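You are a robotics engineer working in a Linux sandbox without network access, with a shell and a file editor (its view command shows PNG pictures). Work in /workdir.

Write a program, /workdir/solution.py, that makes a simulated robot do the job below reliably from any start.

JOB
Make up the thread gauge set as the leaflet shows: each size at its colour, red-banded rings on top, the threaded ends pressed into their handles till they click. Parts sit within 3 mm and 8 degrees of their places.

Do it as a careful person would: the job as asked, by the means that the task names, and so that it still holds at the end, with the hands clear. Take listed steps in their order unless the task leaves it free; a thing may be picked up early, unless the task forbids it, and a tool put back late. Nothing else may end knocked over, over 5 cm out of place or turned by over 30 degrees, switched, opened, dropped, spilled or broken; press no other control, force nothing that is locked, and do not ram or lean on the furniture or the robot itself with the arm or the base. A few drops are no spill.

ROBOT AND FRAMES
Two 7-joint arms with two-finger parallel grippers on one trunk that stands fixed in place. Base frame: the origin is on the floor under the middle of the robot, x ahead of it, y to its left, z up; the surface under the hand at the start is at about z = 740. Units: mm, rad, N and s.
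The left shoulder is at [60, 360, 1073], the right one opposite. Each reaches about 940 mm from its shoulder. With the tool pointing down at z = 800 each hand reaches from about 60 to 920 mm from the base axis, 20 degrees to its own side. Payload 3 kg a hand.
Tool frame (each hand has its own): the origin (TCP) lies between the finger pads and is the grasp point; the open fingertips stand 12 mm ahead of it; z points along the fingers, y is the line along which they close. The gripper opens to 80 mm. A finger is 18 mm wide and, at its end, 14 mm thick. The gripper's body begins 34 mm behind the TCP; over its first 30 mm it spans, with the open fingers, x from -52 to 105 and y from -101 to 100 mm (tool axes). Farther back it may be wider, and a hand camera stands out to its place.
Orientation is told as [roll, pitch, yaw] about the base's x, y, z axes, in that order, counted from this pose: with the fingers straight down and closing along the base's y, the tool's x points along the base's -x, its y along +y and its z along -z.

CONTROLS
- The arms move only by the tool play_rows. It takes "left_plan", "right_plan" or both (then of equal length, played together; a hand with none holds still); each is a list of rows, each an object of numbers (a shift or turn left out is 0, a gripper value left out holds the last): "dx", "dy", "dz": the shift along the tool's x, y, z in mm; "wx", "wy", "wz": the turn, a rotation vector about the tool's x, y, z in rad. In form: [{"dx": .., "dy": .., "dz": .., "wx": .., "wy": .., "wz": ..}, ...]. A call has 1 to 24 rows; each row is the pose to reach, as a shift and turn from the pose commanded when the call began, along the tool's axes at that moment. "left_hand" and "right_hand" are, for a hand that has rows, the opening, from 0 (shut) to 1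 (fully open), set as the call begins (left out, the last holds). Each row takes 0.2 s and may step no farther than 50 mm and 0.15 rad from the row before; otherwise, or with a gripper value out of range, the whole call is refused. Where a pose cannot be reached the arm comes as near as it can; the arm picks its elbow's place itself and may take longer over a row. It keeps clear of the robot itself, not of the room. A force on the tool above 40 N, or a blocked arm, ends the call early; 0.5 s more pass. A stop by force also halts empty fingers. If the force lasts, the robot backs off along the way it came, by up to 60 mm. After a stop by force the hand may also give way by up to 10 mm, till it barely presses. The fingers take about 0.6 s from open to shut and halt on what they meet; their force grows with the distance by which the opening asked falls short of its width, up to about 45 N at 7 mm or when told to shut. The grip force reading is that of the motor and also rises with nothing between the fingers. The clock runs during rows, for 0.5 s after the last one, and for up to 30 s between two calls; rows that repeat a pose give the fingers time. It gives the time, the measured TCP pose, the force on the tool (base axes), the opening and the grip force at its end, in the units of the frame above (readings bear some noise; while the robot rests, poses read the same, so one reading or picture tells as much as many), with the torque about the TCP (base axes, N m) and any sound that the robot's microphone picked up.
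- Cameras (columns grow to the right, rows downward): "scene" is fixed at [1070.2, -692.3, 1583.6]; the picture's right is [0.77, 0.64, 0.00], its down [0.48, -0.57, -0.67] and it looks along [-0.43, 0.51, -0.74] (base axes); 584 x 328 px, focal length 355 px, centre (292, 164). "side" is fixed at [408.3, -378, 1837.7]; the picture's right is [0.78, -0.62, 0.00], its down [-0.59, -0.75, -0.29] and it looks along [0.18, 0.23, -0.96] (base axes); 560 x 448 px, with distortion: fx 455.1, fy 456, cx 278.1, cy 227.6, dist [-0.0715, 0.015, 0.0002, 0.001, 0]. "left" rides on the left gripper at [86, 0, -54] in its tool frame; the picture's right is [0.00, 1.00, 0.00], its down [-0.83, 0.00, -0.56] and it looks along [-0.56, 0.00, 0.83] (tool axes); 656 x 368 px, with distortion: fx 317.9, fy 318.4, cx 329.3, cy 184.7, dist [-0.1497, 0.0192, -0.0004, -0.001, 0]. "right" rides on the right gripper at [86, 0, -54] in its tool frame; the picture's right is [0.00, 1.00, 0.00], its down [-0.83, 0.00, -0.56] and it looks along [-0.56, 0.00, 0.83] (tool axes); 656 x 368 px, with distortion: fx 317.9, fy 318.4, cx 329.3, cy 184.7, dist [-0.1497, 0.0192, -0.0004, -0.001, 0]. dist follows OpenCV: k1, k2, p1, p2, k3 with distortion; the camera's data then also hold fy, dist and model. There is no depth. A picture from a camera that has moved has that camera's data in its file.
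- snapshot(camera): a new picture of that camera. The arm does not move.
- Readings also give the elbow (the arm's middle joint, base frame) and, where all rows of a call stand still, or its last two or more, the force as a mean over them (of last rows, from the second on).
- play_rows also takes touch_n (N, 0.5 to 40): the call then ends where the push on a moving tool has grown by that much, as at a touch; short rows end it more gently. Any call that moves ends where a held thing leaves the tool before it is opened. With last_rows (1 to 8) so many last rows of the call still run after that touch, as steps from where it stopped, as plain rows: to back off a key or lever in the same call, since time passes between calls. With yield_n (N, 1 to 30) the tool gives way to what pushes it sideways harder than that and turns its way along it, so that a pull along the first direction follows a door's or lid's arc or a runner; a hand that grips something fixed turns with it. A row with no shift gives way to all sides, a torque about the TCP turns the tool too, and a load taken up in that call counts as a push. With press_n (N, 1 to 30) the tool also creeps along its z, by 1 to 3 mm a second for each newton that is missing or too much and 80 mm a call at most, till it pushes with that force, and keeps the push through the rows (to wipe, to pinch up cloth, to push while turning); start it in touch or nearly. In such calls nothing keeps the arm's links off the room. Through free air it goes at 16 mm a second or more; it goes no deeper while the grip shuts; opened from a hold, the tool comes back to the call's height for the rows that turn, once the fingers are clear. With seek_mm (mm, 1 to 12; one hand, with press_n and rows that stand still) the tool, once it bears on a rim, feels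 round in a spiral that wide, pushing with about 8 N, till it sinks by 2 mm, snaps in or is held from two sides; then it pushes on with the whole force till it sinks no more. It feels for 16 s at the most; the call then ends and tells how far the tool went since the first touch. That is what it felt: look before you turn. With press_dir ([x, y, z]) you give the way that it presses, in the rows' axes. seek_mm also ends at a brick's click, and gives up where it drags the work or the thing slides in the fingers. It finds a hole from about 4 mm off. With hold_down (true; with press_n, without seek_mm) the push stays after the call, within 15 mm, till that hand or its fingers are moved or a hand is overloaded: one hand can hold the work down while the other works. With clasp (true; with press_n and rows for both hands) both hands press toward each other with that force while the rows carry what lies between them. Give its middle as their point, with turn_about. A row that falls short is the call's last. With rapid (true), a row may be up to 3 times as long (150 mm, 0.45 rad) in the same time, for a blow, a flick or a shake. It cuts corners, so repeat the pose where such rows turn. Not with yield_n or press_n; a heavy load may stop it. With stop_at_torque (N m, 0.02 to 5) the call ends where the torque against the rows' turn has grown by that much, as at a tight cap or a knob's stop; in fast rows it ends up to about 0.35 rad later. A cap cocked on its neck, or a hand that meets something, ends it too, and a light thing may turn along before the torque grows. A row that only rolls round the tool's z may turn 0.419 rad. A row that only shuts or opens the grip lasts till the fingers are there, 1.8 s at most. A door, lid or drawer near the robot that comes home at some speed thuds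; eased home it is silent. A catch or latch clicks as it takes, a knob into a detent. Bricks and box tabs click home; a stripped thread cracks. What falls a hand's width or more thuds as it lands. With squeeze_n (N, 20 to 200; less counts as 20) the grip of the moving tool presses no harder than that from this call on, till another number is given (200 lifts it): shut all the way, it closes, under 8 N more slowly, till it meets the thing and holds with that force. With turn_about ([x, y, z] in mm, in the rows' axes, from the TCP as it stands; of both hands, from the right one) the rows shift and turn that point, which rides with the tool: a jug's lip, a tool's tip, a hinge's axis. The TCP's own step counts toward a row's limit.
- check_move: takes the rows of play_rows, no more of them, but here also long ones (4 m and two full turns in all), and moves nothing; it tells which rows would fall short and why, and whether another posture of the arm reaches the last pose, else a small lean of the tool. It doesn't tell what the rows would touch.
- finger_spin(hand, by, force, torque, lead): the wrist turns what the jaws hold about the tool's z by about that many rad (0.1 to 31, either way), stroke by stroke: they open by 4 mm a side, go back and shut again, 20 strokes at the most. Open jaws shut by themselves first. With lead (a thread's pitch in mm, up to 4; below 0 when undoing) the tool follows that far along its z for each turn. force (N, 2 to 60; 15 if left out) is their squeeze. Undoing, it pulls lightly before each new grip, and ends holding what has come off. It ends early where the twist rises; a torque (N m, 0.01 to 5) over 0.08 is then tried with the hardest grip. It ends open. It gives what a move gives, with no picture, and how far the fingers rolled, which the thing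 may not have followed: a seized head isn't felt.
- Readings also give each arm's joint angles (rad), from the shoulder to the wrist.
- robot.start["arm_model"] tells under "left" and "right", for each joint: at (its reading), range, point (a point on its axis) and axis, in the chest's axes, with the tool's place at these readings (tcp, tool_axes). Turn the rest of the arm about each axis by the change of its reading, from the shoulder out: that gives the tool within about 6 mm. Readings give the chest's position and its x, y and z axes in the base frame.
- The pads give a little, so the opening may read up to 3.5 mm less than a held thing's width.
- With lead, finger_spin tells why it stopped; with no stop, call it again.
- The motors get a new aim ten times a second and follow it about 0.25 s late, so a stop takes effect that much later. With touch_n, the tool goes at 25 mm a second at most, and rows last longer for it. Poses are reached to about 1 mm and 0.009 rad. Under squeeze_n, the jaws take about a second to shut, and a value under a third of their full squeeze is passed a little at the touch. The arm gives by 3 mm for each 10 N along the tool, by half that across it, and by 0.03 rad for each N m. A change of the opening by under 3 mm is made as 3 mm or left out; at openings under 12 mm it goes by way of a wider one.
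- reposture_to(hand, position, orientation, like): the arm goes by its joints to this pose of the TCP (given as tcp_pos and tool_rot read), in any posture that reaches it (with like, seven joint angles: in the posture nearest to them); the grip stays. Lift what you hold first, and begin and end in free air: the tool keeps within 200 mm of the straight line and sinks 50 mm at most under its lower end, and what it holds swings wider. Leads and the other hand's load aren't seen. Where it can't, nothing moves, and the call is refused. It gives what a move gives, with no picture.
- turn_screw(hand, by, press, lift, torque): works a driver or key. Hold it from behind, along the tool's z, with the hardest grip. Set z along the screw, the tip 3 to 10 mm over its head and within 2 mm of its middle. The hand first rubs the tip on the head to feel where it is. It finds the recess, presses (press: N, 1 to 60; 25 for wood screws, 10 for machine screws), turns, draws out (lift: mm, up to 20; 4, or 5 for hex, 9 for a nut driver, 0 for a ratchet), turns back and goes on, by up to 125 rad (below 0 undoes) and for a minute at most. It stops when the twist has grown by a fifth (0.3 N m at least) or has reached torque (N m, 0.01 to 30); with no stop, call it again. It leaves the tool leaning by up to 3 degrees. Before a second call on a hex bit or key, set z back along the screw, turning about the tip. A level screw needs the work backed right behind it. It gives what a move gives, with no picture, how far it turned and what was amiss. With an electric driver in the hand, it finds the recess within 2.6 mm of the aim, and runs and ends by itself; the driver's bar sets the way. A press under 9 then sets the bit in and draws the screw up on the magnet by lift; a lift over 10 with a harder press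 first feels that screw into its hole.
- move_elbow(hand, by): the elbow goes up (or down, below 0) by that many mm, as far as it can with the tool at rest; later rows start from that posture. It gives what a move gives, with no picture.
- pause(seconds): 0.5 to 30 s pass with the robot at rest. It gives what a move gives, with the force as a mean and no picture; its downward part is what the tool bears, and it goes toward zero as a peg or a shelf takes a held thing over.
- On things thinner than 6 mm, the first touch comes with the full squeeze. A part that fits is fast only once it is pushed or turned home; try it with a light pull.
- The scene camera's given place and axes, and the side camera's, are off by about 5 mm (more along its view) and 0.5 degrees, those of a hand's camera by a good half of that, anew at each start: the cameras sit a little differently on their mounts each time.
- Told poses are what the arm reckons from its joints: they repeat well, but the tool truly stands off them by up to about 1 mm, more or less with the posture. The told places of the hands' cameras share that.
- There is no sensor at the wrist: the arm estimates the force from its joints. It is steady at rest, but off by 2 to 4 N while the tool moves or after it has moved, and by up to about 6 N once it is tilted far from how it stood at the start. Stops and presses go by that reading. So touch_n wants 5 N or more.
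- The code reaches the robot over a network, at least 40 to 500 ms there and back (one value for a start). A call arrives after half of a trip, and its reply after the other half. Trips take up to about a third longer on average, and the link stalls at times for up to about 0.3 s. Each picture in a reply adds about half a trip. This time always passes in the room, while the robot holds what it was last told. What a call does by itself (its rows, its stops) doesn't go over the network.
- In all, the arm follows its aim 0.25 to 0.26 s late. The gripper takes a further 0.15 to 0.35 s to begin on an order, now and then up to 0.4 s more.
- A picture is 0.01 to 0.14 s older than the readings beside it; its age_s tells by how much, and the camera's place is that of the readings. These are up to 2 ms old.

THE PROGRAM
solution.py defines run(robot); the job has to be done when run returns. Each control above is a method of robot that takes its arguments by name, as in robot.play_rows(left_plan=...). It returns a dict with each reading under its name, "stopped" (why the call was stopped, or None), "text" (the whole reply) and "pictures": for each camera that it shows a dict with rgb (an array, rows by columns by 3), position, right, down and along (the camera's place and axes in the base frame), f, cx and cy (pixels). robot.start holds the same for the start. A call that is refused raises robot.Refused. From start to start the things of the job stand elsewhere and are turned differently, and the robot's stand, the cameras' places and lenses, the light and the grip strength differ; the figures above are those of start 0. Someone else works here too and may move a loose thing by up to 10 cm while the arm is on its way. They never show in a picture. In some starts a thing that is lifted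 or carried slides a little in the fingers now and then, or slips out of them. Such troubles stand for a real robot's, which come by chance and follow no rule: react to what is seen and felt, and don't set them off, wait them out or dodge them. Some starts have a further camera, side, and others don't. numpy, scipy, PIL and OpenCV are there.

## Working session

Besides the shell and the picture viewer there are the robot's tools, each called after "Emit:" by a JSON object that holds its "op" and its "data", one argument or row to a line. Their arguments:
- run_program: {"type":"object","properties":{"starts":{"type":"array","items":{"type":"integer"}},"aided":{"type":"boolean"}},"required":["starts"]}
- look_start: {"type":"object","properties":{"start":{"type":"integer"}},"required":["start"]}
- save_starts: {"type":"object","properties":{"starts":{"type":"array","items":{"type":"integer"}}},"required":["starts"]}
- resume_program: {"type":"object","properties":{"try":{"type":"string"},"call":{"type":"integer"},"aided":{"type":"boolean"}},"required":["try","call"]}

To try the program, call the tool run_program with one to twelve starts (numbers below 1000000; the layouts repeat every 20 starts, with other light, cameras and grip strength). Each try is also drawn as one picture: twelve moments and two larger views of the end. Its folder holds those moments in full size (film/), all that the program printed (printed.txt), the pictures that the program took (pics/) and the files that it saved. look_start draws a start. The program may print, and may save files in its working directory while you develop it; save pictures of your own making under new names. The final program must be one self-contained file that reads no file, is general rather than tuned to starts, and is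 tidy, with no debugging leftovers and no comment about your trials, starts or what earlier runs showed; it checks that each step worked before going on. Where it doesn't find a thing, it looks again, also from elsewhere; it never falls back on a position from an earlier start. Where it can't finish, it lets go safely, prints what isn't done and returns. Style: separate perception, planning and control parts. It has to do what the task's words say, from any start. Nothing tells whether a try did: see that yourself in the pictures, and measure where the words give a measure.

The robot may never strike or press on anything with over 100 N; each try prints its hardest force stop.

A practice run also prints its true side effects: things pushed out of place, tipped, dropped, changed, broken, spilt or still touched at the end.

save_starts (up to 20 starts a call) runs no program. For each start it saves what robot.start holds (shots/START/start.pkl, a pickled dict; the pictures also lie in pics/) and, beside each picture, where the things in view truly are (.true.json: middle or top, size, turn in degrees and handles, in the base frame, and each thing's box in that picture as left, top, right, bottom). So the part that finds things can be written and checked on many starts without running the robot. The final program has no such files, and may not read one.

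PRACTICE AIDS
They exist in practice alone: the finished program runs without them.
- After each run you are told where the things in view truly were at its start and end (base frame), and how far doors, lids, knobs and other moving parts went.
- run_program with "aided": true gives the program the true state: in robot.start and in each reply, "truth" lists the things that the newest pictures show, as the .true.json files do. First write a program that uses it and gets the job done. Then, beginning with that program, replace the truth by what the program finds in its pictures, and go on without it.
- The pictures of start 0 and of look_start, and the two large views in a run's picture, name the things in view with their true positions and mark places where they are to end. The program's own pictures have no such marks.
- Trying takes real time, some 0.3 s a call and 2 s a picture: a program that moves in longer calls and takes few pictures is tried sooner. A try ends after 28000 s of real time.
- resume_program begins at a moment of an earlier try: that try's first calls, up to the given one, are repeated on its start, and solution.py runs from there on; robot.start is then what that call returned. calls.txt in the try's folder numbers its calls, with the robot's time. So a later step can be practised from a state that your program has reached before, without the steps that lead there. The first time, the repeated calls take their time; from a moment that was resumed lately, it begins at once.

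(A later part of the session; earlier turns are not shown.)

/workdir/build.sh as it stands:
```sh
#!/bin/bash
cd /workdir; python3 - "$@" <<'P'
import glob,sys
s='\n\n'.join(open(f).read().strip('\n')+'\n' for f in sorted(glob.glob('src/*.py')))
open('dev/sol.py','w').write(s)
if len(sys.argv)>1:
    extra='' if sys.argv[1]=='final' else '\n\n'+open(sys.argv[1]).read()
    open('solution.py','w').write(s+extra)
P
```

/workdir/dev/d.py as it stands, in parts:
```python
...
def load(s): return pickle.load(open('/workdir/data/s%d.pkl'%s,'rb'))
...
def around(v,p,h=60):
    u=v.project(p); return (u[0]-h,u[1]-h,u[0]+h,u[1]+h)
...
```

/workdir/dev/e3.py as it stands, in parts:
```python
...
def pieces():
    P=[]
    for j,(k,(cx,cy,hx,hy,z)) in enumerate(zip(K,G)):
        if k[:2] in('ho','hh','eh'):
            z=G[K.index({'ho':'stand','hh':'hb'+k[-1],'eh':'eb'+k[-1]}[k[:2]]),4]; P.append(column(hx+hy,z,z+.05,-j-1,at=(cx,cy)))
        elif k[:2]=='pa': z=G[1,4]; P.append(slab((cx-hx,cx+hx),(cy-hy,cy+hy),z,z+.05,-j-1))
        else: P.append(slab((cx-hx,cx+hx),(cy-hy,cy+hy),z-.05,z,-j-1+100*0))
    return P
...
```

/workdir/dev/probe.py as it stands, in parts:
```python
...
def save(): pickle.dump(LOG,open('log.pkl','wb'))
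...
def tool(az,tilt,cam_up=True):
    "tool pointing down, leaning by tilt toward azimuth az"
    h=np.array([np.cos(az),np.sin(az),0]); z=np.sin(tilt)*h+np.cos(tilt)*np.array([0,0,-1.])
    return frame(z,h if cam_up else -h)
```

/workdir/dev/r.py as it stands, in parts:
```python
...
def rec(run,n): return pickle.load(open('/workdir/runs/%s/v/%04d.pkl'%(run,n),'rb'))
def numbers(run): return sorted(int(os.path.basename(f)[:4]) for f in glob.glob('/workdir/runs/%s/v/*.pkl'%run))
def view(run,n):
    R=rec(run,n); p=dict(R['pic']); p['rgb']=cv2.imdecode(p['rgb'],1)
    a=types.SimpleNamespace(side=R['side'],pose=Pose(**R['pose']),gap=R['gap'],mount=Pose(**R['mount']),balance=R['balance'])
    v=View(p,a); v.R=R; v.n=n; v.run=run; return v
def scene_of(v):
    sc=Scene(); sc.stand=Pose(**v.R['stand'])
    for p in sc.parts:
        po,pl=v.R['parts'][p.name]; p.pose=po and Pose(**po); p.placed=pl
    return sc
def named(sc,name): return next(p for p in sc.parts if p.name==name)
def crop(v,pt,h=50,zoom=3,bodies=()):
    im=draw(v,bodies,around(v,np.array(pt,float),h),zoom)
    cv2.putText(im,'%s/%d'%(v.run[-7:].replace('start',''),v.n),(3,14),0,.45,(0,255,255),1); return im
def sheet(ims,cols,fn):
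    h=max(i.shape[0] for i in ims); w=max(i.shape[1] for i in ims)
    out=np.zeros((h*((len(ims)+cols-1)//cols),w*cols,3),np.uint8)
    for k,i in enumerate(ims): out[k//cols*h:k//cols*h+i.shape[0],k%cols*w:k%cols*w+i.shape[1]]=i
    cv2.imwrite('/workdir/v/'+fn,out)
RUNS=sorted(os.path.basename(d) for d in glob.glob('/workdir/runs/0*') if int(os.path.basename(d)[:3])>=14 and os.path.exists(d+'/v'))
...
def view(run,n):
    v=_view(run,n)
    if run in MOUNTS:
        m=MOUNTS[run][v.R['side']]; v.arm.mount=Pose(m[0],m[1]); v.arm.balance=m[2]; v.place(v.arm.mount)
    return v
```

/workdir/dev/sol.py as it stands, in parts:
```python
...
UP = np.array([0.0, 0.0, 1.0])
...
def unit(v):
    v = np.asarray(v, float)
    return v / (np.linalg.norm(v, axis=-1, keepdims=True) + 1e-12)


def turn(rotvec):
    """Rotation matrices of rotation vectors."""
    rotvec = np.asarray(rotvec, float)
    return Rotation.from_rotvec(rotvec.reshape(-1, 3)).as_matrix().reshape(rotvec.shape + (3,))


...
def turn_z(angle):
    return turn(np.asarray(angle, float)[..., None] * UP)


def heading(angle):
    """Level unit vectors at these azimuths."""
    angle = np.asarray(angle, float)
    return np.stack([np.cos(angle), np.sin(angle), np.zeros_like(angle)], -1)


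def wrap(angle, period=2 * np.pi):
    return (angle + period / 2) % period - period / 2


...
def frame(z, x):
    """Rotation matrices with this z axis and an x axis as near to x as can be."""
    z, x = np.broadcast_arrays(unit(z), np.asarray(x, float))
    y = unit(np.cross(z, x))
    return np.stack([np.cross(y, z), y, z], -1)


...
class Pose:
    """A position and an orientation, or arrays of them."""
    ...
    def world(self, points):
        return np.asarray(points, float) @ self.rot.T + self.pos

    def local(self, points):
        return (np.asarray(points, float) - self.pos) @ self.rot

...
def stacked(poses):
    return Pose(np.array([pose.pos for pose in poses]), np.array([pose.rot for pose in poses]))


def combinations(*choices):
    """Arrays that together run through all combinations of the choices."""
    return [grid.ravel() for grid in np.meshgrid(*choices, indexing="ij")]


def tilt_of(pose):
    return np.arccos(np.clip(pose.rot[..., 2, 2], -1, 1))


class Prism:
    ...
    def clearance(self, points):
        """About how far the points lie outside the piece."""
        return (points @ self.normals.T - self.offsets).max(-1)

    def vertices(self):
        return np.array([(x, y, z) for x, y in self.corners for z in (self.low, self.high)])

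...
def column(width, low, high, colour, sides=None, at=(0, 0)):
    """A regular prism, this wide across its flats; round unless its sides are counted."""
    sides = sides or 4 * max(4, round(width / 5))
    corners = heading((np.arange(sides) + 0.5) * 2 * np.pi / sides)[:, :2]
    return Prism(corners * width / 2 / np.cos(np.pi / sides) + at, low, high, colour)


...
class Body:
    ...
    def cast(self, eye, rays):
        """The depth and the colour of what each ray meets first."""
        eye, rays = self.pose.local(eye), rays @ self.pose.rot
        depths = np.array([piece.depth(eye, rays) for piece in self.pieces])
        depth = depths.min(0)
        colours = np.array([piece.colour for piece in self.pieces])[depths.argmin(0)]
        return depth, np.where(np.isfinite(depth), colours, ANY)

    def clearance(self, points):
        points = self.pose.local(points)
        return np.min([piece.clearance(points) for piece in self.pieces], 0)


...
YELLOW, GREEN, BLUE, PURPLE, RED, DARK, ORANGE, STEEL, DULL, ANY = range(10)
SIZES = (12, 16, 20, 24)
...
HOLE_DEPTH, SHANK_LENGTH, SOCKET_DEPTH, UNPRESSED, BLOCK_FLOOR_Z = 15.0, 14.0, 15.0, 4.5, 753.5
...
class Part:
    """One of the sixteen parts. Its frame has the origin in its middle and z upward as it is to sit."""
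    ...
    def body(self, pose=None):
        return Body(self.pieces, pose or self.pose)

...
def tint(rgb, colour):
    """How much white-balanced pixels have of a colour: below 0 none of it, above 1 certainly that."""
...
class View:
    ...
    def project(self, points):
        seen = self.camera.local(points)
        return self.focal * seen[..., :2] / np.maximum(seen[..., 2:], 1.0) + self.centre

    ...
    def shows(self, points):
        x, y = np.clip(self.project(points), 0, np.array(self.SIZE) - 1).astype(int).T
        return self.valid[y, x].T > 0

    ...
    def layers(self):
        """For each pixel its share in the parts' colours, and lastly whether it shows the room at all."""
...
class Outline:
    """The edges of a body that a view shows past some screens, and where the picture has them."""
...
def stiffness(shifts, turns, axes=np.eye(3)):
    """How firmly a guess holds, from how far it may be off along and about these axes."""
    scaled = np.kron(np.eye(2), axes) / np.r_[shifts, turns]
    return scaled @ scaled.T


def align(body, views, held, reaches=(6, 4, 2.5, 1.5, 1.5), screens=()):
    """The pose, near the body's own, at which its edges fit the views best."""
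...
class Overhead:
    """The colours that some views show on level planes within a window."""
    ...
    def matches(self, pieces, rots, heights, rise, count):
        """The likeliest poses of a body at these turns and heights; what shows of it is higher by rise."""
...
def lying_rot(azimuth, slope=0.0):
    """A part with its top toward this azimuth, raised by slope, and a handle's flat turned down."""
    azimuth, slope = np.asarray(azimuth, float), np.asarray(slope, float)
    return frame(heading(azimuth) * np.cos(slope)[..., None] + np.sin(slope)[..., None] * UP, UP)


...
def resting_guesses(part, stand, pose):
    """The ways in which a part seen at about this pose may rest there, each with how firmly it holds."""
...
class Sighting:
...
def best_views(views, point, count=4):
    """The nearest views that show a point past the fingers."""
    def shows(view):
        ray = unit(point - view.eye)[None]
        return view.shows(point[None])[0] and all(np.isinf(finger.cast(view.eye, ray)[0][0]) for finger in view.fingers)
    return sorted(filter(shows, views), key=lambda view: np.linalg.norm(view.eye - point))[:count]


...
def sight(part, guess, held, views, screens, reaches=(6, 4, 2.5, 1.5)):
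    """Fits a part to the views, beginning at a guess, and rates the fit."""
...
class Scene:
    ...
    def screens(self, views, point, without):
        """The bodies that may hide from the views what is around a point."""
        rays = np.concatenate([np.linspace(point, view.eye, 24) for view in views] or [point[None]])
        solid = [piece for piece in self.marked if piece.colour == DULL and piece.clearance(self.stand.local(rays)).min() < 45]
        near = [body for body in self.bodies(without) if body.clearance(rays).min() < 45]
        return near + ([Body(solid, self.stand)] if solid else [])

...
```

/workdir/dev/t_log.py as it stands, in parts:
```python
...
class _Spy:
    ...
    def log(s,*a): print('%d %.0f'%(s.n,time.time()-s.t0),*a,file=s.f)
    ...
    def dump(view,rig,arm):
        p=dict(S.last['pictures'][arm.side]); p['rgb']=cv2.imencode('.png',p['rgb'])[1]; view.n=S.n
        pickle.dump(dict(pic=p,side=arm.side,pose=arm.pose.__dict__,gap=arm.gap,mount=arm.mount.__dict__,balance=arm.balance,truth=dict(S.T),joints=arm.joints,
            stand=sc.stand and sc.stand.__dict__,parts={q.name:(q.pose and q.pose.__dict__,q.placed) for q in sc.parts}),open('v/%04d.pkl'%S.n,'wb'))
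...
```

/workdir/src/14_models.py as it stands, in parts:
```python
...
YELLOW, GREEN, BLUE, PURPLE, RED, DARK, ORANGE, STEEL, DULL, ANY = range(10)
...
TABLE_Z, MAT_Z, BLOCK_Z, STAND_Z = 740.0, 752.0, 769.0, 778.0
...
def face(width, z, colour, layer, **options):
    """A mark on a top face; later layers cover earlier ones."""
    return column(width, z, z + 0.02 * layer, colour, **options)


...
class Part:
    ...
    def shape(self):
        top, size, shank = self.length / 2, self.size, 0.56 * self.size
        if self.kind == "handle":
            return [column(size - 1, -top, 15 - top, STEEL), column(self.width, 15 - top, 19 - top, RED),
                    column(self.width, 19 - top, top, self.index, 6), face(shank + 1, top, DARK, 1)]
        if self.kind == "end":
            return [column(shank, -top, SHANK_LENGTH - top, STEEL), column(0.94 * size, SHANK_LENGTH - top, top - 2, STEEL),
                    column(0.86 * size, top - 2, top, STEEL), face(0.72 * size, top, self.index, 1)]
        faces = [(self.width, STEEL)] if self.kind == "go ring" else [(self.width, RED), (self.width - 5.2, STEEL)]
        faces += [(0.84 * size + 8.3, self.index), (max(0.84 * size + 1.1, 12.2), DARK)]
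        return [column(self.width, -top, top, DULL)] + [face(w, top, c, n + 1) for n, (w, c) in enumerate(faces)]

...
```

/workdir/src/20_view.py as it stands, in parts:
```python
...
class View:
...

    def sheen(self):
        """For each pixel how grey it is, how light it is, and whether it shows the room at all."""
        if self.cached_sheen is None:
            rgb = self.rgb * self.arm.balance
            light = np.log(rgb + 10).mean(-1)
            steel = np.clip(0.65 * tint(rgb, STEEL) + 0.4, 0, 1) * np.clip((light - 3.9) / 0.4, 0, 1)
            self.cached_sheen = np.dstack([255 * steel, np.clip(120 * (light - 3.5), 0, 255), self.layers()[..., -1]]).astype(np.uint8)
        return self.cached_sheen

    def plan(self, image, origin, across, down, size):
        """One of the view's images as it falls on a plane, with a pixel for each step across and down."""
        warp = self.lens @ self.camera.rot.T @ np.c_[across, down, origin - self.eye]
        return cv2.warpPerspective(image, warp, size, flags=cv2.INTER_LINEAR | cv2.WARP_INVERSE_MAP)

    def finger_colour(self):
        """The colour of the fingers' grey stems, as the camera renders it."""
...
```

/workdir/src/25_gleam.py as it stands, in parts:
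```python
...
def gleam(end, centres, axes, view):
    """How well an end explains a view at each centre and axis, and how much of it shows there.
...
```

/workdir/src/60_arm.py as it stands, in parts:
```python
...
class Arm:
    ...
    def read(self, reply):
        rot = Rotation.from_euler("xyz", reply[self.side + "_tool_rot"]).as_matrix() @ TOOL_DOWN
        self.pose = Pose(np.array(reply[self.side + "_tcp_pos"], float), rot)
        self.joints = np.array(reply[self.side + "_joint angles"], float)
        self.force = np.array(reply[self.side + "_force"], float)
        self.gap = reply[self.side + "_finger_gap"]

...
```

```bash
cd /workdir; cp src/25_gleam.py dev/old_gleam.py; cat > dev/e23.py <<'E'
# dataset of ends: (run, n, index, pos, axis, state)
from r import *
import collections
out=[]
for run in RUNS:
    N=numbers(run); epi=collections.defaultdict(list); seen=set()
    for n in N:
        R=rec(run,n); m=MOUNTS[run][R['side']]; tool=Pose(**R['pose']); cam=tool*Pose(m[0],m[1])
        for i,s in enumerate(SIZES):
            t=R['truth'].get('M%d end'%s)
            if not t: continue
            c=np.array(t['centre']); l=cam.local(c)
            if l[2]<40 or abs(l[0]/l[2])>1.0 or abs(l[1]/l[2])>.5 or np.linalg.norm(l)>380: continue
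            key=(i,tuple(c),t['yaw'],t['tilt']); vk=(key,tuple((cam.pos/8).round()),tuple((cam.rot[:,2]*10).round()))
            if vk in seen: continue
            seen.add(vk); epi[key].append((np.linalg.norm(l),n,np.linalg.norm(tool.pos-c)<30))
    for (i,c,yaw,tilt),L in epi.items():
        c=np.array(c); L.sort(); end=Part('end',i)
        if tilt<=2: axis=UP; state='held' if L[0][2] else 'seated' if c[2]>830 else 'up'
        elif abs(tilt-90)<=3 and not L[0][2]:
            V=best_views([view(run,n) for _,n,_ in L[:7]],c,7)
            if len(V)<2: continue
            az=np.radians(np.arange(0,360,2.)); sc=sum(f*s.mean()**3 for f,s in (gleam(end,np.tile(c,(180,1)),heading(az),v) for v in V))
            axis=heading(az[sc.argmax()]); state='lying'
            print(run[-3:],SIZES[i],len(L),'%.0f'%np.degrees(wrap(az[sc.argmax()]-np.radians(yaw+90))),end='; ')
        else: continue
        out+=[(run,n,i,c,axis,state,d) for d,n,_ in L]
print(len(out),collections.Counter(o[5] for o in out))
pickle.dump(out,open('/workdir/v/ends.pkl','wb'))
E
cd dev && time python3 e23.py
```

```text
t11 16 9 0; t11 24 10 -180; t11 12 13 178; rt0 24 10 -4; rt0 16 5 0; rt0 20 6 1; rt0 12 14 -178; rt0 20 2 0; rt0 12 2 -177; rt1 16 13 0; rt1 24 10 -2; rt1 12 31 0; rt1 20 22 177; rt1 16 2 -4; rt1 16 3 0; rt1 20 2 178; rt1 16 2 -5; rt1 16 2 -5; rt1 16 2 -3; rt2 16 11 -1; rt2 24 12 2; rt2 20 17 -180; rt2 12 20 179; rt2 16 8 1; rt2 24 2 3; rt2 20 2 -178; rt3 12 21 179; rt3 16 14 2; rt3 20 29 -1; rt3 16 2 3; rt3 12 2 -180; rt4 16 9 178; rt4 24 10 -177; rt4 12 14 -178; rt4 20 13 -5; rt4 16 2 -176; rt4 12 3 178; rt4 20 6 -2; rt5 16 15 -179; rt5 24 15 179; rt5 12 15 -179; rt5 20 15 2; rt5 12 2 -177; rt5 12 7 -178; rt5 12 7 -179; t10 16 11 5; t10 12 4 1; t10 12 9 5; t10 12 2 0; t10 16 2 5; t10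 16 2 -178; t12 16 14 1; t12 24 12 -180; t12 12 18 0; t12 16 2 2; t12 12 4 -1; t13 16 20 179; t13 24 34 -180; t13 20 31 0; t13 12 17 179; t13 12 18 -174; t13 20 11 1; t13 20 2 -1; t13 16 2 -180; t13 24 2 -180; rt6 12 15 -180; rt6 16 17 -178; rt6 20 15 1; rt6 12 7 -180; rt6 12 2 180; rt6 20 2 -180; rt6 20 2 -177; rt7 12 7 -178; rt7 16 5 1; rt7 24 12 -180; rt7 20 15 1; rt7 12 10 -178; rt7 16 6 2; rt7 20 2 4; rt7 16 2 0; rt8 16 27 179; rt8 20 21 1; rt8 24 21 -2; rt8 12 36 -1; rt8 24 3 0; rt8 16 8 -177; rt8 12 27 3; rt8 16 4 180; rt9 12 5 102; rt9 16 4 89; rt9 20 6 89; rt9 24 4 93; rt9 12 9 -178; rt9 24 6 -178; rt9 20 7 179; rt9 16 4 1; rt9 20 2 -179; 1304 Counter({'lying': 963, 'seated': 200, 'up': 87, 'held': 54})
real	0m39.461s
user	0m40.661s
sys	0m1.350s
```

```bash
cd /workdir && python3 - <<'P'
p='dev/e23.py'; s=open(p).read()
i=s.index("            axis=heading(az[sc"); j=s.index("        else: continue")
s=s[:i]+"""            d=wrap(az[sc.argmax()]-np.radians(yaw+90),np.pi)
            if abs(d)>.14: continue
            axis=heading(az[sc.argmax()]-d); state='lying'
"""+s[j:]
s=s.replace("import collections","import collections\nexec(open('old_gleam.py').read())")
open(p,'w').write(s)
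P
(cd dev && python3 e23.py)
cat > dev/newend.py <<'E'
def sheen2(view):
    if getattr(view,'c2',None) is None:
        rgb = view.rgb * view.arm.balance
        logs = np.log(rgb + 10)
        light = logs.mean(-1)
        steel = np.clip(0.65 * tint(rgb, STEEL) + 0.4, 0, 1) * np.clip((light - 3.9) / 0.4, 0, 1)
        boosted = cv2.GaussianBlur(light[..., None] + 3 * (logs - light[..., None]), (0, 0), 0.7)
        slopes = cv2.Sobel(boosted, -1, 1, 0) + 1j * cv2.Sobel(boosted, -1, 0, 1)
        grain = (slopes ** 2).mean(-1) / 64
        grain /= np.abs(grain) + 0.05 * np.sqrt(np.abs(grain)) + 1e-4
        grain = cv2.GaussianBlur(np.dstack([grain.real, grain.imag]).astype(np.float32), (0, 0), 0.8)
        view.c2 = (255 * np.clip(np.dstack([steel, (light - 3.3) / 2.3, grain / 2 + 0.5]), 0, 1)).astype(np.uint8)
    return view.c2


class Likeness:
    STEP, BAND = 1.2, 4.5

    def __init__(self, end, pose, view, screens=()):
        self.view, self.end = view, end
        pixel = np.linalg.norm(pose.pos - view.eye) / view.focal
        corners = view.project(pose.world(np.concatenate([piece.vertices() for piece in end.pieces])))
        low, high = corners.min(0) - self.BAND / pixel, corners.max(0) + self.BAND / pixel
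        step = max(self.STEP / pixel, 1.0, (high - low).max() / 70)
        pixels = np.dstack(np.meshgrid(*map(np.arange, low, high, [step] * 2)))
        shape = pixels.shape[:2]
        rays = view.rays(pixels.reshape(-1, 2))
        depth, colour = end.body(pose).cast(view.eye, rays)
        inside = np.isfinite(depth)
        away, nearest = ndimage.distance_transform_edt(~inside.reshape(shape), return_indices=True)
        depth = depth.reshape(shape)[tuple(nearest)].ravel()
        points = view.eye + rays * depth[:, None]
        local, half = pose.local(points), end.length / 2
        levels = np.array([-half, SHANK_LENGTH - half, half - 2, half])
        on_face = np.abs(local[:, 2:] - levels).min(1) < 0.05
        normals = np.where(on_face[:, None], UP, unit(local * [1, 1, 0])) @ pose.rot.T
        skyward = np.clip((rays[:, 2] - 2 * (rays * normals).sum(1) * normals[:, 2] + 0.25) / 0.7, 0, 1)
        cap = colour == end.index
        thread = inside & ~on_face & (local[:, 2] > levels[1]) & (local[:, 2] < levels[2])
        polished = inside & ~thread & ~cap
        shade = ~inside & (away.ravel() * step * pixel < 2.5)
        zones = np.stack([thread * skyward, thread * (1 - skyward), polished * skyward, polished * (1 - skyward), cap, shade], -1)

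        def grain(mask):
            down, right = np.gradient(cv2.GaussianBlur(mask.reshape(shape).astype(np.float32), (0, 0), 0.6))
            slope = (right + 1j * down).ravel()
            return slope ** 2 / (np.abs(slope) + 1e-6)

        along = np.diff(view.project(pose.world([-UP, UP])), axis=0)[0] @ [1, 1j]
        rim = grain(inside)
        sideways = np.clip(0.5 - 0.5 * np.real(rim * np.conj(along ** 2)) / (np.abs(rim) * np.abs(along ** 2) + 1e-9), 0, 1)
        grains = np.stack([rim * sideways, rim * (1 - sideways), grain(thread) * (np.abs(rim) < 0.05), grain(cap), 0.3 * thread * along ** 2 / (np.abs(along ** 2) + 1e-9)], -1)
        keep = (away.ravel() * step * pixel < self.BAND) & view.shows(points)
        for screen in [*view.fingers, *screens]:
            keep[keep] = screen.cast(view.eye, rays[keep])[0] > depth[keep] - 1
        self.shown = (keep & inside).sum() / inside.sum()
        self.points, self.centre = points[keep] - pose.pos, pose.pos
        zones, grains = zones[keep], grains[keep]
        count = max(keep.sum(), 1)
        zones = zones - zones.sum(0) / count
        self.zones = (zones / np.sqrt((zones ** 2).sum(0) + 0.02 * count)).astype(np.float32)
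        self.grains = (grains / (np.abs(grains).sum(0) + 0.01 * count)).astype(np.complex64)
        self.extra = zones

    def features(self, offsets):
        points = self.centre + offsets[:, None, :3] + self.points @ turn(offsets[:, 3:]).transpose(0, 2, 1)
        pixels = self.view.project(points).astype(np.float32)
        steel, light, real, imaginary = np.moveaxis(cv2.remap(sheen2(self.view), pixels, None, cv2.INTER_LINEAR) / np.float32(255), -1, 0)
        own = cv2.remap(np.ascontiguousarray(self.view.layers()[..., self.end.index]), pixels, None, cv2.INTER_LINEAR) / np.float32(255)
        def normal(x, floor):
            x = x - x.mean(1, keepdims=True)
            return x / np.sqrt((x ** 2).sum(1, keepdims=True) + floor ** 2 * x.shape[1])
        grain = (2 * real - 1) - 1j * (2 * imaginary - 1)
        return np.c_[normal(steel, 0.1) @ self.zones, normal(light, 0.03) @ self.zones, normal(own, 0.08) @ self.zones[:, 4], np.real(grain @ self.grains)]
E
cat > dev/e24.py <<'E'
# features for training
from r import *
import time,itertools
exec(open('newend.py').read())
D=pickle.load(open('/workdir/v/ends.pkl','rb')); rng=np.random.default_rng(0)
D.sort(key=lambda d:d[:2]); out=[]; t0=time.time()
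def offs(rot,state,n,s,a):
    o=np.zeros((n,6))
    if state=='lying': o[:,:2]=rng.normal(0,s,(n,2)); o[:,5]=rng.normal(0,a,n)
    else: o[:,:2]=rng.normal(0,s,(n,2)); o[:,3:5]=rng.normal(0,a*.5,(n,2))
    return o
for (run,n),G in itertools.groupby(D,lambda d:d[:2]):
    v=view(run,n); sc=scene_of(v)
    for _,_,i,c,axis,state,dist in G:
        end=Part('end',i); rot=frame(axis,UP if state=='lying' else [1,0,0]); pose=Pose(c.astype(float),rot)
        scr=sc.screens([v],c,named(sc,end.name))
        scr=[b for b in scr if b.clearance(c[None])[0]>0 or len(b.pieces)!=4 or b.pieces[0].colour!=STEEL or state=='seated' and b.pieces[1].colour==RED]
        L=Likeness(end,pose,v,scr)
        if L.shown<(.7 if state=='lying' else .3): continue
        near=np.r_[np.zeros((1,6)),offs(rot,state,24,.8,.015)]
        far=offs(rot,state,110,4.5,.16); far[:40,:3]*=.6; far[40:70,3:]*=.2
        err=np.sqrt((far[:,:3]**2).sum(1)+((far[:,3:]*18)**2).sum(1)); far=far[err>2.8]
        wrong=[]
        for j,flip in [(i,1)]+[(j,0) for j in (i-1,i+1) if 0<=j<4]:
            if flip and state!='lying': continue
            p2=Pose(pose.pos+UP*(SIZES[j]-SIZES[i])/(2 if state=='lying' else 4),turn_z(np.pi*flip)@rot)
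            L2=Likeness(Part('end',j),p2,v,scr)
            if L2.shown>.2: wrong.append(L2.features(offs(rot,state,40,1.5+flip,.02)))
        out.append(dict(key=(run,n,i,state,dist),shown=L.shown,pos=L.features(near),far=L.features(far),off=far,wrong=wrong,elev=unit(v.eye-c)@axis))
print(len(out),time.time()-t0)
pickle.dump(out,open('/workdir/v/feat.pkl','wb'))
E
cd dev && python3 e24.py
```

```text
1285 Counter({'lying': 944, 'seated': 200, 'up': 87, 'held': 54})
1186 124.05414080619812
```

```bash
cd /workdir/dev && cat > e25.py <<'E'
import pickle,numpy as np,os,sys
from scipy.optimize import minimize
from scipy.special import logsumexp,expit
np.set_printoptions(precision=2,suppress=True,linewidth=200)
F=pickle.load(open('/workdir/v/feat.pkl','rb'))
NEG=pickle.load(open('/workdir/v/neg.pkl','rb')) if os.path.exists('/workdir/v/neg.pkl') else None
K=F[0]['pos'].shape[1]
P=np.array([f['pos'] for f in F]); M=230
N=np.zeros((len(F),M,K)); mask=np.full((len(F),M),-99.)
for k,f in enumerate(F):
    x=np.concatenate([f['far'],*f['wrong']])[:M]; N[k,:len(x)]=x; mask[k,:len(x)]=0
T=25
def loss(w,use):
    w=w*use; sp=T*P@w[:K]; sn=T*N@w[:K]+mask
    lp,ln=logsumexp(sp,1),logsumexp(sn,1)
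    gp=(np.exp(sp-lp[:,None])[...,None]*P).sum(1); gn=(np.exp(sn-ln[:,None])[...,None]*N).sum(1)
    d=ln-lp; s=expit(d); L=np.log1p(np.exp(np.minimum(d,3))).mean()+np.maximum(d-3,0).mean()*.3; s=np.where(d>3,.3,s)
    g=np.r_[T*(s[:,None]*(gn-gp)).mean(0),0]
    if NEG is not None:
        a=lp-np.log(25)-T*w[K]; b=T*(NEG@w[:K]-w[K])
        L+=np.logaddexp(0,-a).mean()+np.logaddexp(0,b).mean()*3
        g+=-T*(expit(-a)[:,None]*np.c_[gp,-np.ones(len(a))]).mean(0)+3*T*(expit(b)[:,None]*np.c_[NEG,-np.ones(len(b))]).mean(0)
    return L+.02*(w[:K]**2).sum(),(g+.04*np.r_[w[:K],0])*use
def report(w):
    w,th=w[:K],w[K]
    for st in('lying','up','seated','held'):
        G=[f for f in F if f['key'][3]==st]
        p=np.array([(f['pos']@w).max() for f in G]); fa=np.array([(f['far']@w).max() for f in G]); wr=np.array([max([(x@w).max() for x in f['wrong']],default=-9) for f in G])
        print(st,len(G),'score pct',np.percentile(p,[1,5,25,50,90]),'far wins %.3f wrong wins %.3f'%((fa>p).mean(),(wr>p).mean()))
    if NEG is not None: print('th %.2f neg pct'%th,np.percentile(NEG@w,[50,90,99,99.9]))
use=np.ones(K+1)
for a in sys.argv[1:]: use[int(a)]=0
r=minimize(loss,np.r_[np.zeros(K),.5],args=(use,),jac=True,method='L-BFGS-B'); w=r.x*use
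print('loss %.3f'%r.fun,'steel',w[:6],'light',w[6:12],'rest',w[12:]); report(w); np.save('/workdir/v/w.npy',w[:K])
E
rm -f ../v/neg.pkl; python3 e25.py
```

```text
loss 0.186 steel [ 0.31 -0.19  0.53 -0.19 -0.08 -0.3 ] light [-0.11 -0.03  0.3  -0.26  0.03  0.13] rest [ 0.05  0.64  0.76  0.08  0.06 -0.16  0.5 ]
lying 865 score pct [0.77 0.89 1.02 1.09 1.23] far wins 0.018 wrong wins 0.032
up 81 score pct [0.51 0.62 0.74 0.82 1.17] far wins 0.025 wrong wins 0.000
seated 186 score pct [0.18 0.3  0.71 0.87 1.05] far wins 0.097 wrong wins 0.016
held 54 score pct [0.2  0.23 0.34 0.45 0.91] far wins 0.204 wrong wins 0.093
```

```bash
cd /workdir && python3 - <<'P'
p='src/20_view.py'; s=open(p).read()
i=s.index('    def sheen(self):'); j=s.index('    def plan(self')
s=s[:i]+'''    def sheen(self):
        """For each pixel how grey it is, how light it is, and its grain: the strength and doubled angle of its edge."""
        if self.cached_sheen is None:
            rgb = self.rgb * self.arm.balance
            logs = np.log(rgb + 10)
            light = logs.mean(-1)
            steel = np.clip(0.65 * tint(rgb, STEEL) + 0.4, 0, 1) * np.clip((light - 3.9) / 0.4, 0, 1)
            vivid = cv2.GaussianBlur(3 * logs - 2 * light[..., None], (0, 0), 0.7)
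            grain = ((cv2.Sobel(vivid, -1, 1, 0) + 1j * cv2.Sobel(vivid, -1, 0, 1)) ** 2).mean(-1) / 64
            grain /= np.abs(grain) + 0.05 * np.sqrt(np.abs(grain)) + 1e-4
            grain = cv2.GaussianBlur(np.dstack([grain.real, grain.imag]).astype(np.float32), (0, 0), 0.8)
            self.cached_sheen = (255 * np.clip(np.dstack([steel, (light - 3.3) / 2.3, grain / 2 + 0.5]), 0, 1)).astype(np.uint8)
        return self.cached_sheen

'''+s[j:]
open(p,'w').write(s)
P
cat > src/25_gleam.py <<'E'
# ======================================================================================
# Perception: fitting a threaded end, whose flanks mirror what lies around it
# ======================================================================================

def standardised(values, noise):
    values = values - values.mean(-1, keepdims=True)
    return values / np.sqrt((values ** 2).sum(-1, keepdims=True) + noise ** 2 * values.shape[-1])


def grain_of(mask):
    """The strength and doubled angle of a mask's edges, as complex numbers."""
    down, right = np.gradient(cv2.GaussianBlur(mask.astype(np.float32), (0, 0), 0.6))
    slope = (right + 1j * down).ravel()
    return slope ** 2 / (np.abs(slope) + 1e-6)


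class Likeness:
    """What a view should show of an end at about a pose.

    The steel is grey where it mirrors the ceiling, and lighter on the shank and the cap's rim than on the thread.
    Each zone is compared with the picture's greyness and lightness, and each edge with its grain.
    """

    STEP, BAND, SHADE = 1.2, 4.5, 2.5
    # Zones: thread and polished steel, each mirroring the ceiling or the floor; the cap; the shade around.
    GREY = np.array([0.31, -0.19, 0.53, -0.19, -0.08, -0.3])
    LIGHT = np.array([-0.11, -0.03, 0.3, -0.26, 0.03, 0.13])
    COLOUR = 0.05
    # Edges: the flanks, the tips, the thread's bounds, the cap, the thread's ridges.
    GRAIN = np.array([0.64, 0.76, 0.08, 0.06, -0.16])

    def __init__(self, end, pose, view, screens):
        self.view, self.colour = view, cv2.extractChannel(view.layers(), end.index)
        pixel = np.linalg.norm(pose.pos - view.eye) / view.focal
        corners = view.project(pose.world(np.concatenate([piece.vertices() for piece in end.pieces])))
        low, high = corners.min(0) - self.BAND / pixel, corners.max(0) + self.BAND / pixel
        step = max(self.STEP / pixel, 1.0, (high - low).max() / 70)
        pixels = np.dstack(np.meshgrid(*map(np.arange, low, high, [step] * 2)))
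        self.grid, rays = pixels.shape[:2], view.rays(pixels.reshape(-1, 2))
        depth, colours = end.body(pose).cast(view.eye, rays)
        inside = np.isfinite(depth)
        away, nearest = ndimage.distance_transform_edt(~inside.reshape(self.grid), return_indices=True)
        away, depth = away.ravel() * step * pixel, depth.reshape(self.grid)[tuple(nearest)].ravel()
        points = view.eye + rays * depth[:, None]
        zones, edges = self.divide(end, pose, rays, pose.local(points), inside, colours == end.index)
        keep = (away < self.BAND) & view.shows(points)
        for screen in [*view.fingers, *screens]:
            keep[keep] = screen.cast(view.eye, rays[keep])[0] > depth[keep] - 1
        self.shown = (keep & inside).sum() / inside.sum()
        keep[0] |= not keep.any()
        self.points = pose.local(points[keep])
        self.zones = standardised(np.r_[zones, [~inside & (away < self.SHADE)]][:, keep], 0.14).T.astype(np.float32)
        self.edges = (edges[:, keep].T / (np.abs(edges[:, keep]).sum(1) + 0.01 * keep.sum())).astype(np.complex64)

    def divide(self, end, pose, rays, points, inside, cap):
        """Each sample's share in the zones of the end itself, and the grain that each edge gives it."""
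        half = end.length / 2
        levels = np.array([-half, SHANK_LENGTH - half, half - 2, half])
        on_face = np.abs(points[:, 2:] - levels).min(1) < 0.05
        normals = np.where(on_face[:, None], UP, unit(points * [1, 1, 0])) @ pose.rot.T
        skyward = np.clip((rays[:, 2] - 2 * (rays * normals).sum(1) * normals[:, 2] + 0.25) / 0.7, 0, 1)
        thread = inside & ~on_face & (points[:, 2] > levels[1]) & (points[:, 2] < levels[2])
        polished = inside & ~thread & ~cap
        zones = [thread * skyward, thread * (1 - skyward), polished * skyward, polished * (1 - skyward), cap]
        along = (unit(np.diff(self.view.project(pose.world([-UP, UP])), axis=0)[0]) @ [1, 1j]) ** 2
        rim, bounds, disc = (grain_of(mask.reshape(self.grid)) for mask in (inside, thread, cap))
        sideways = 0.5 - 0.5 * np.real(rim * np.conj(along)) / (np.abs(rim) + 1e-9)
        return np.array(zones), np.array([rim * sideways, rim * (1 - sideways), bounds * (np.abs(rim) < 0.05), disc, 0.3 * thread * along])

    def features(self, poses):
        pixels = self.view.project(poses.pos[:, None] + self.points @ poses.rot.transpose(0, 2, 1)).astype(np.float32)
        steel, light, real, imaginary = cv2.split(cv2.remap(self.view.sheen(), pixels, None, cv2.INTER_LINEAR) / np.float32(255))
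        colour = cv2.remap(self.colour, pixels, None, cv2.INTER_LINEAR) / np.float32(255)
        return np.c_[standardised(steel, 0.1) @ self.zones, standardised(light, 0.03) @ self.zones,
                     standardised(colour, 0.08) @ self.zones[:, 4], np.real((2 * real - 1 - 1j * (2 * imaginary - 1)) @ self.edges)]

    def rate(self, poses):
        """How well the end explains the view at each of these poses."""
        return self.features(poses) @ np.r_[self.GREY, self.LIGHT, self.COLOUR, self.GRAIN]


def align_end(end, guess, views, held, screens=(), rounds=9):
    """The pose, near a guess that holds this firmly, at which an end explains the views best, and how well."""
    firmness, directions = np.linalg.eigh(held + 1e4 * np.outer(*[np.r_[0, 0, 0, guess.rot[:, 2]]] * 2))
    freedoms = 0.4 * (directions / np.sqrt(firmness)).T
    freedoms = freedoms[np.linalg.norm(freedoms * [1, 1, 1, 15, 15, 15], axis=1) > 0.45]
    trials = np.transpose(combinations(*[[0.0, -1, 1]] * len(freedoms)))
    trials = trials[np.abs(trials).sum(1) <= 2]
    trials = np.r_[trials, 2 * trials[np.abs(trials).sum(1) == 1]]
    pose, best, scale = guess, np.zeros(len(freedoms)), 1.0
    for done in range(rounds):
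        if done % 3 == 0:
            likenesses = [Likeness(end, pose, view, screens) for view in views]
            shares = np.array([one.shown ** 2 * (200 / np.linalg.norm(one.view.eye - pose.pos)) ** 2 for one in likenesses])
        amounts = best + scale * trials
        shifts, turns = np.split(amounts @ freedoms, 2, axis=1)
        poses = Pose(guess.pos + shifts, turn(turns) @ guess.rot)
        scores = sum(share * one.rate(poses) for share, one in zip(shares, likenesses)) / max(shares.sum(), 0.05)
        scores = scores - 0.002 * (amounts ** 2).sum(1)
        pick = scores.argmax()
        pose, best, scale = poses[pick], amounts[pick], scale * (0.8 if pick else 0.5)
        if scores[pick] < 0.15 * min(done, 3):
            break
    return pose, scores[pick]
E
./build.sh; cat > dev/e26.py <<'E'
# mine negatives
from r import *
import time
rng=np.random.default_rng(int(sys.argv[1])); NEG=[]; top=[]; t0=time.time(); W=np.load('/workdir/v/w.npy')
Likeness.rate=lambda s,p:s.features(p)@W
for run in RUNS:
    N=numbers(run)
    for n in list(rng.choice(N[2:14],2,False))+[rng.choice(N[14:])]:
        v=view(run,n); sc=scene_of(view(run,N[15])); T=np.array([t['centre'] for k,t in v.R['truth'].items() if k.endswith('end')])
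        mid=v.eye+v.camera.rot[:,2]*(750-v.eye[2])/v.camera.rot[2,2]
        o=Overhead([v],mid,np.array([170,230]))
        spots=[p for _,p in o.matches([column(10,-20,20,STEEL)],lying_rot(np.radians(np.arange(0,180,15))),np.array([749.,761]),0,22)]
        for sp in spots:
            if np.linalg.norm((T-sp.pos)[:,:2],axis=1).min()<30 or not best_views([v],sp.pos): continue
            for fl in(0,1):
                end=Part('end',rng.integers(4))
                g,held=resting_guesses(end,sc.stand,Pose(sp.pos,turn_z(np.pi*fl)@sp.rot))[0]
                p,s=align_end(end,g,[v],held,rounds=6); L=Likeness(end,p,v,())
                if L.shown>.7: NEG.append(L.features(stacked([p]))[0]); top.append((s,run,n,p.pos))
NEG=np.array(NEG); print(len(NEG),time.time()-t0,np.percentile(NEG@W,[50,90,99,100]))
if os.path.exists('/workdir/v/neg.pkl'): NEG=np.r_[NEG,pickle.load(open('/workdir/v/neg.pkl','rb'))]
pickle.dump(NEG,open('/workdir/v/neg.pkl','wb'))
top.sort(key=lambda t:-t[0]); sheet([crop(view(r_,n),p,40,1.8) for s,r_,n,p in top[:16]],8,'a.png')
E
cd dev && python3 e26.py 0 && python3 e25.py && python3 e26.py 1 && python3 e25.py
```

```text
1616 36.66618633270264 [0.36 0.54 0.68 0.85]
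loss 0.435 steel [ 0.05  0.01  0.71 -0.15 -0.08 -0.38] light [-0.13 -0.31  0.12 -0.21 -0.01  0.11] rest [ 0.27  0.62  0.73  0.15 -0.08  0.25  0.54]
lying 865 score pct [0.56 0.69 0.79 0.87 1.01] far wins 0.030 wrong wins 0.061
up 81 score pct [0.61 0.77 0.9  1.1  1.48] far wins 0.012 wrong wins 0.000
seated 186 score pct [0.4  0.5  0.85 1.1  1.32] far wins 0.102 wrong wins 0.016
held 54 score pct [0.38 0.46 0.56 0.65 1.16] far wins 0.167 wrong wins 0.093
th 0.54 neg pct [0.22 0.38 0.53 0.63]
1581 31.74443793296814 [0.25 0.42 0.57 0.85]
loss 0.457 steel [ 0.06  0.    0.72 -0.17 -0.06 -0.39] light [-0.14 -0.32  0.1  -0.23  0.04  0.12] rest [ 0.31  0.61  0.7   0.14 -0.07  0.22  0.55]
lying 865 score pct [0.57 0.7  0.8  0.87 1.02] far wins 0.031 wrong wins 0.058
up 81 score pct [0.61 0.75 0.89 1.12 1.49] far wins 0.012 wrong wins 0.000
seated 186 score pct [0.38 0.49 0.84 1.1  1.31] far wins 0.102 wrong wins 0.016
held 54 score pct [0.37 0.45 0.54 0.64 1.18] far wins 0.148 wrong wins 0.093
th 0.55 neg pct [0.24 0.41 0.54 0.65]
```

View /workdir/v/a.png

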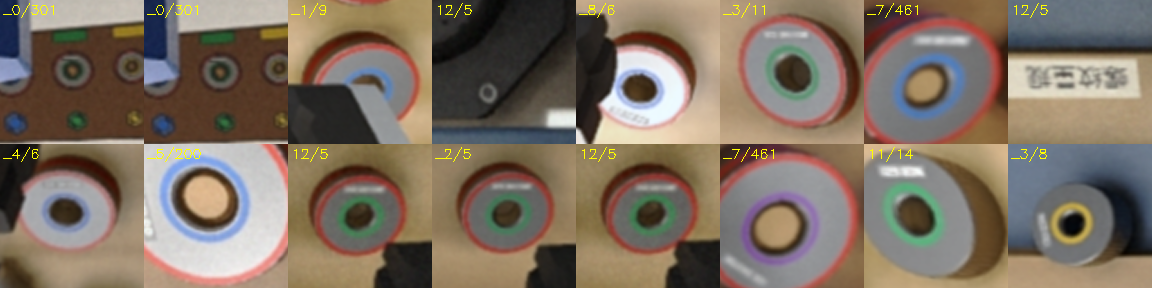

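```bash
cd /workdir/dev && sed -i "s/for k,t in v.R\['truth'\].items() if k.endswith('end')\])/for k,t in v.R['truth'].items()])/; s/rng.choice(N\[2:14\],2,False)/rng.choice(N[2:14],4,False)/" e26.py && rm ../v/neg.pkl && python3 e26.py 2 && python3 e25.py && cat > e27.py <<'E'
from r import *
D=pickle.load(open('/workdir/v/ends.pkl','rb'))
for i in range(4):
    res=[]
    for run,n,j,c,ax,st,d in D:
        if j!=i or st not in('seated','up') or d>200: continue
        v=view(run,n); end=Part('end',i)
        if not best_views([v],c+20*UP): continue
        b=Body([end.pieces[3],column(.86*end.size,end.length/2-2,end.length/2,STEEL)][::-1],Pose(c.astype(float),np.eye(3)))
        b.pose=align(b,[v],stiffness((2,2,.01),(1e-3,1e-3,1e-3)))
        o=Outline(b,v,v.fingers,3); k=(o.inner==i)&(o.trust>.5)
        if k.sum()>8: res.append(2*o.misses[k].mean()*np.linalg.norm(c+end.length/2*UP-v.eye)/v.focal+.72*end.size)
        if len(res)>25: break
    print(SIZES[i],len(res),np.percentile(res,[25,50,75]))
E
python3 e27.py; cd ..; grep -A9 "== M1. handle" runs/016_start13/log.txt | grep "plan\|picked\|review\|approach\|sight" | cut -c1-120;  grep -A12 "== M12 handle" runs/016_start8/log.txt | grep "plan\|picked\|review\|approach\|sight" | cut -c1-120; grep -A22 "== M20 handle" runs/015_start5/log.txt | grep "plan\|picked\|review\|approach\|sight" | cut -c1-120
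```

```text
1427 32.531896114349365 [0.24 0.4  0.55 0.66]
loss 0.373 steel [ 0.04  0.03  0.61 -0.17 -0.12 -0.3 ] light [-0.12 -0.28  0.22 -0.26 -0.05  0.1 ] rest [ 0.15  0.34  1.18  0.22 -0.07  0.13  0.52]
lying 865 score pct [0.57 0.67 0.78 0.87 1.01] far wins 0.027 wrong wins 0.052
up 81 score pct [0.64 0.78 0.92 1.06 1.45] far wins 0.025 wrong wins 0.000
seated 186 score pct [0.4  0.52 0.88 1.11 1.32] far wins 0.102 wrong wins 0.043
held 54 score pct [0.39 0.48 0.56 0.69 1.15] far wins 0.185 wrong wins 0.111
th 0.52 neg pct [0.17 0.35 0.49 0.59]
12 17 [7.81 7.87 8.18]
16 26 [10.74 10.99 11.29]
20 26 [14.55 14.65 14.74]
24 26 [18.27 18.53 18.61]
519 1674   review True 0.67 err [-0.6 -0.3 -0.3] t0/0
520 1675   plan left seat c0.9 b0 o8.5 w17.0 h28 az0
523 1683   review True 0.59 err [-0.1  1.1  0.3] t0/0
523 1683   approach True 0.55 err [-0.4  0.8 -0.3] t1/0
527 1696   picked gap 19.8 q [-0.   0.7  0.3  1.7 -0.3  0.8 -2.2]
529 1702   sight_in shift [-1.6 -0.8  0.4] rot [ 0.4 -0.7 -0. ] err [-1.2  0.3 -0.6] t1/1 goal [654.2  29.9 829.6] stand
541 1765   review True 0.52 err [ 0.4  0.5 -0.2] t1/0
543 1767   plan left seat c0.9 b0 o8.5 w21.0 h28 az120
545 1771   review True 0.65 err [-0.7 -0.2  0.1] t1/0
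545 1771   approach False 0.54 err [-0.5 -0.5 -0.3] t0/0
546 1773   plan left seat c0.7 b0 o8.5 w21.0 h28 az-180
548 1776   review True 0.81 err [-0.2 -0.5  0.4] t1/0
548 1776   approach True 0.71 err [ 0.  -0.5  0.1] t1/0
647 2048   review True 0.44 err [-0.2  0.9 -0.2] t2/0
649 2051   plan left seat c0.9 b0 o8.5 w21.0 h28 az60
651 2056   review True 0.54 err [-1.3  0.7 -0.1] t0/0
651 2056   approach False 0.57 err [-1.6  1.  -0.1] t0/0
652 2058   plan left seat c0.7 b0 o8.5 w21.0 h28 az-180
654 2063   review True 0.69 err [0.1 0.4 0. ] t1/0
687 2143   review True 0.62 err [ 1.3  0.1 -0.3] t2/0
689 2146   plan left seat c0.9 b0 o8.5 w21.0 h28 az-180
691 2149   review True 0.51 err [ 0.8 -0.9  0.3] t1/0
691 2149   approach False 0.45 err [ 0.9 -0.9  0. ] t0/0
692 2151   plan left seat c0.9 b0 o8.5 w21.0 h28 az-180
694 2154   review True 0.44 err [-0.  -0.5 -0.1] t0/0
694 2154   approach True 0.53 err [ 0.6 -0.4 -0.7] t0/0
567 1797   review True 0.92 err [-3.1 -3.  -0.1] t1/0
568 1799   plan left seat c0.9 b0 o8.5 w17.0 h28 az-180
570 1803   review True 0.55 err [-4.9 -2.   0.6] t1/0
570 1803   approach True 0.63 err [-4.  -2.3 -0.5] t1/0
574 1819   picked gap 19.1 q [ 0.8  0.6 -0.5  1.9  0.4  0.8 -0.2]
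576 1825   sight_in shift [0. 0. 0.] rot [0. 0. 0.] err [-2.7 -0.5 -0.8] t0/2 goal [598.2 -25.4 829.6] stand [ 556.2 -13
301 1112   review True 0.57 err [-0.4 -0.8  0.1] t1/0
302 1114   plan right seat c0.9 b0 o8.5 w25.0 h28 az-180
304 1118   review True 0.58 err [-0.8 -0.5  0.9] t1/0
304 1118   approach True 0.58 err [-0.3 -0.6  0.2] t1/0
308 1133   picked gap 27.9 q [-0.1  0.4  0.2  2.1 -0.1  0.6  0.4]
310 1140   sight_in shift [ 1.1 -0.4 -0.8] rot [ 0.3 -1.4 -0.2] err [-0.9 -0.3  1.5] t2/0 goal [553.9  -6.3 828.5] stand
319 1165   review True 0.75 err [-1. -1.  0.] t90/90
320 1167   plan right seat c2.6 b-60 o8.5 w24.0 h4 az-45
322 1170   review True 0.71 err [-0.5 -1.2  0. ] t90/90
322 1170   approach True 0.73 err [-0.6 -1.1  0. ] t90/90
326 1185   picked gap 22.9 q [-0.3  0.3  0.2  2.5  0.1  0.9  0.2]
329 1201   sight_in shift [0. 0. 0.] rot [0. 0. 0.] err [-0.3 -0.4 -0.8] t0/1 goal [555.6 -87.3 854.1] stand [510.1  14.
```

```bash
cd /workdir && python3 - <<'P'
p='src/14_models.py'; s=open(p).read()
s=s.replace("face(0.72 * size, top, self.index, 1)]","face(0.88 * size - 2.8, top, self.index, 1)]")
open(p,'w').write(s)
P
./build.sh; cd dev; python3 e24.py; python3 e26.py 3; python3 e25.py; cat > e21.py <<'E'
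from r import *
run='016_start13'; N=numbers(run)
V=[view(run,n) for n in N[:14]]; sc=scene_of(view(run,N[36])); c=np.array(V[0].R['truth']['M12 go ring']['centre'],float); print(V[0].R['truth']['M12 go ring'])
part=named(sc,'M12 go ring')
o=Overhead(V,c,np.array([150,150]))
print([(round(s,2),p.pos) for s,p in o.matches(part.pieces,turn_z([0.]),np.array([TABLE_Z, MAT_Z, STAND_Z])+7,7,5)])
for g,h in resting_guesses(part,sc.stand,Pose(c,np.eye(3))):
    s=sight(part,g,h,V,()); print(g.pos,np.degrees(tilt_of(g)),s.pose.pos,np.degrees(tilt_of(s.pose)),s.score)
B=best_views(V,c)
ims=[crop(v,c,40,3.5,[part.body(s.pose)]) for v in B]
for v in B:
    u=v.project(c).astype(int); L=v.layers()[u[1]-40:u[1]+40,u[0]-40:u[0]+40]; ims.append(cv2.resize(np.ascontiguousarray(L[...,[STEEL,YELLOW,DARK]]),None,fx=3.5,fy=3.5))
sheet(ims,len(B),'a.png')
E
python3 e21.py
```

```text
1186 136.68832111358643
1411 33.10716009140015 [0.18 0.35 0.49 0.71]
loss 0.373 steel [ 0.01 -0.01  0.57 -0.18 -0.16 -0.34] light [-0.11 -0.29  0.22 -0.25 -0.05  0.11] rest [ 0.14  0.42  1.14  0.2  -0.08  0.14  0.53]
lying 865 score pct [0.57 0.68 0.8  0.88 1.02] far wins 0.027 wrong wins 0.050
up 81 score pct [0.67 0.79 0.94 1.09 1.44] far wins 0.000 wrong wins 0.000
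seated 186 score pct [0.4  0.51 0.88 1.12 1.33] far wins 0.102 wrong wins 0.038
held 54 score pct [0.38 0.48 0.57 0.7  1.19] far wins 0.185 wrong wins 0.111
th 0.53 neg pct [0.18 0.36 0.5  0.61]
{'name': 'twelve millimetre go ring', 'centre': [461.0, 83.0, 753.0], 'size': [37.0, 37.0, 14.0], 'yaw': 174.0, 'tilt': 19, 'foot_top_z': [740.0, 766.0]}
[(np.float32(0.54), array([449., 161., 747.])), (np.float32(0.52), array([457.,  83., 759.])), (np.float32(0.36), array([599., 129., 759.])), (np.float32(0.15), array([589., -31., 785.])), (np.float32(0.15), array([575., 139., 759.]))]
[461.  83. 747.] 0.0 [459.61  82.29 748.09] 0.3410595907816045 0.5534293333844008
[463.64  83.   753.46] 22.14753906597702 [460.7   82.71 753.6 ] 17.996512587802183 0.8913044669390797Traceback (most recent call last):
  File "/workdir/dev/e21.py", line 12, in <module>
    u=v.project(c).astype(int); L=v.layers()[u[1]-40:u[1]+40,u[0]-40:u[0]+40]; ims.append(cv2.resize(np.ascontiguousarray(L[...,[STEEL,YELLOW,DARK]]),None,fx=3.5,fy=3.5))
                                                                                          ~~~~~~~~~~^^^^^^^^^^^^^^^^^^^^^^^^^^^^^^^^^^^^^^^^^^^^^^^^^^^^^^^^^^^^^^^^^^^^^
cv2.error: OpenCV(4.12.0) /io/opencv/modules/imgproc/src/resize.cpp:4208: error: (-215:Assertion failed) !ssize.empty() in function 'resize'
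```

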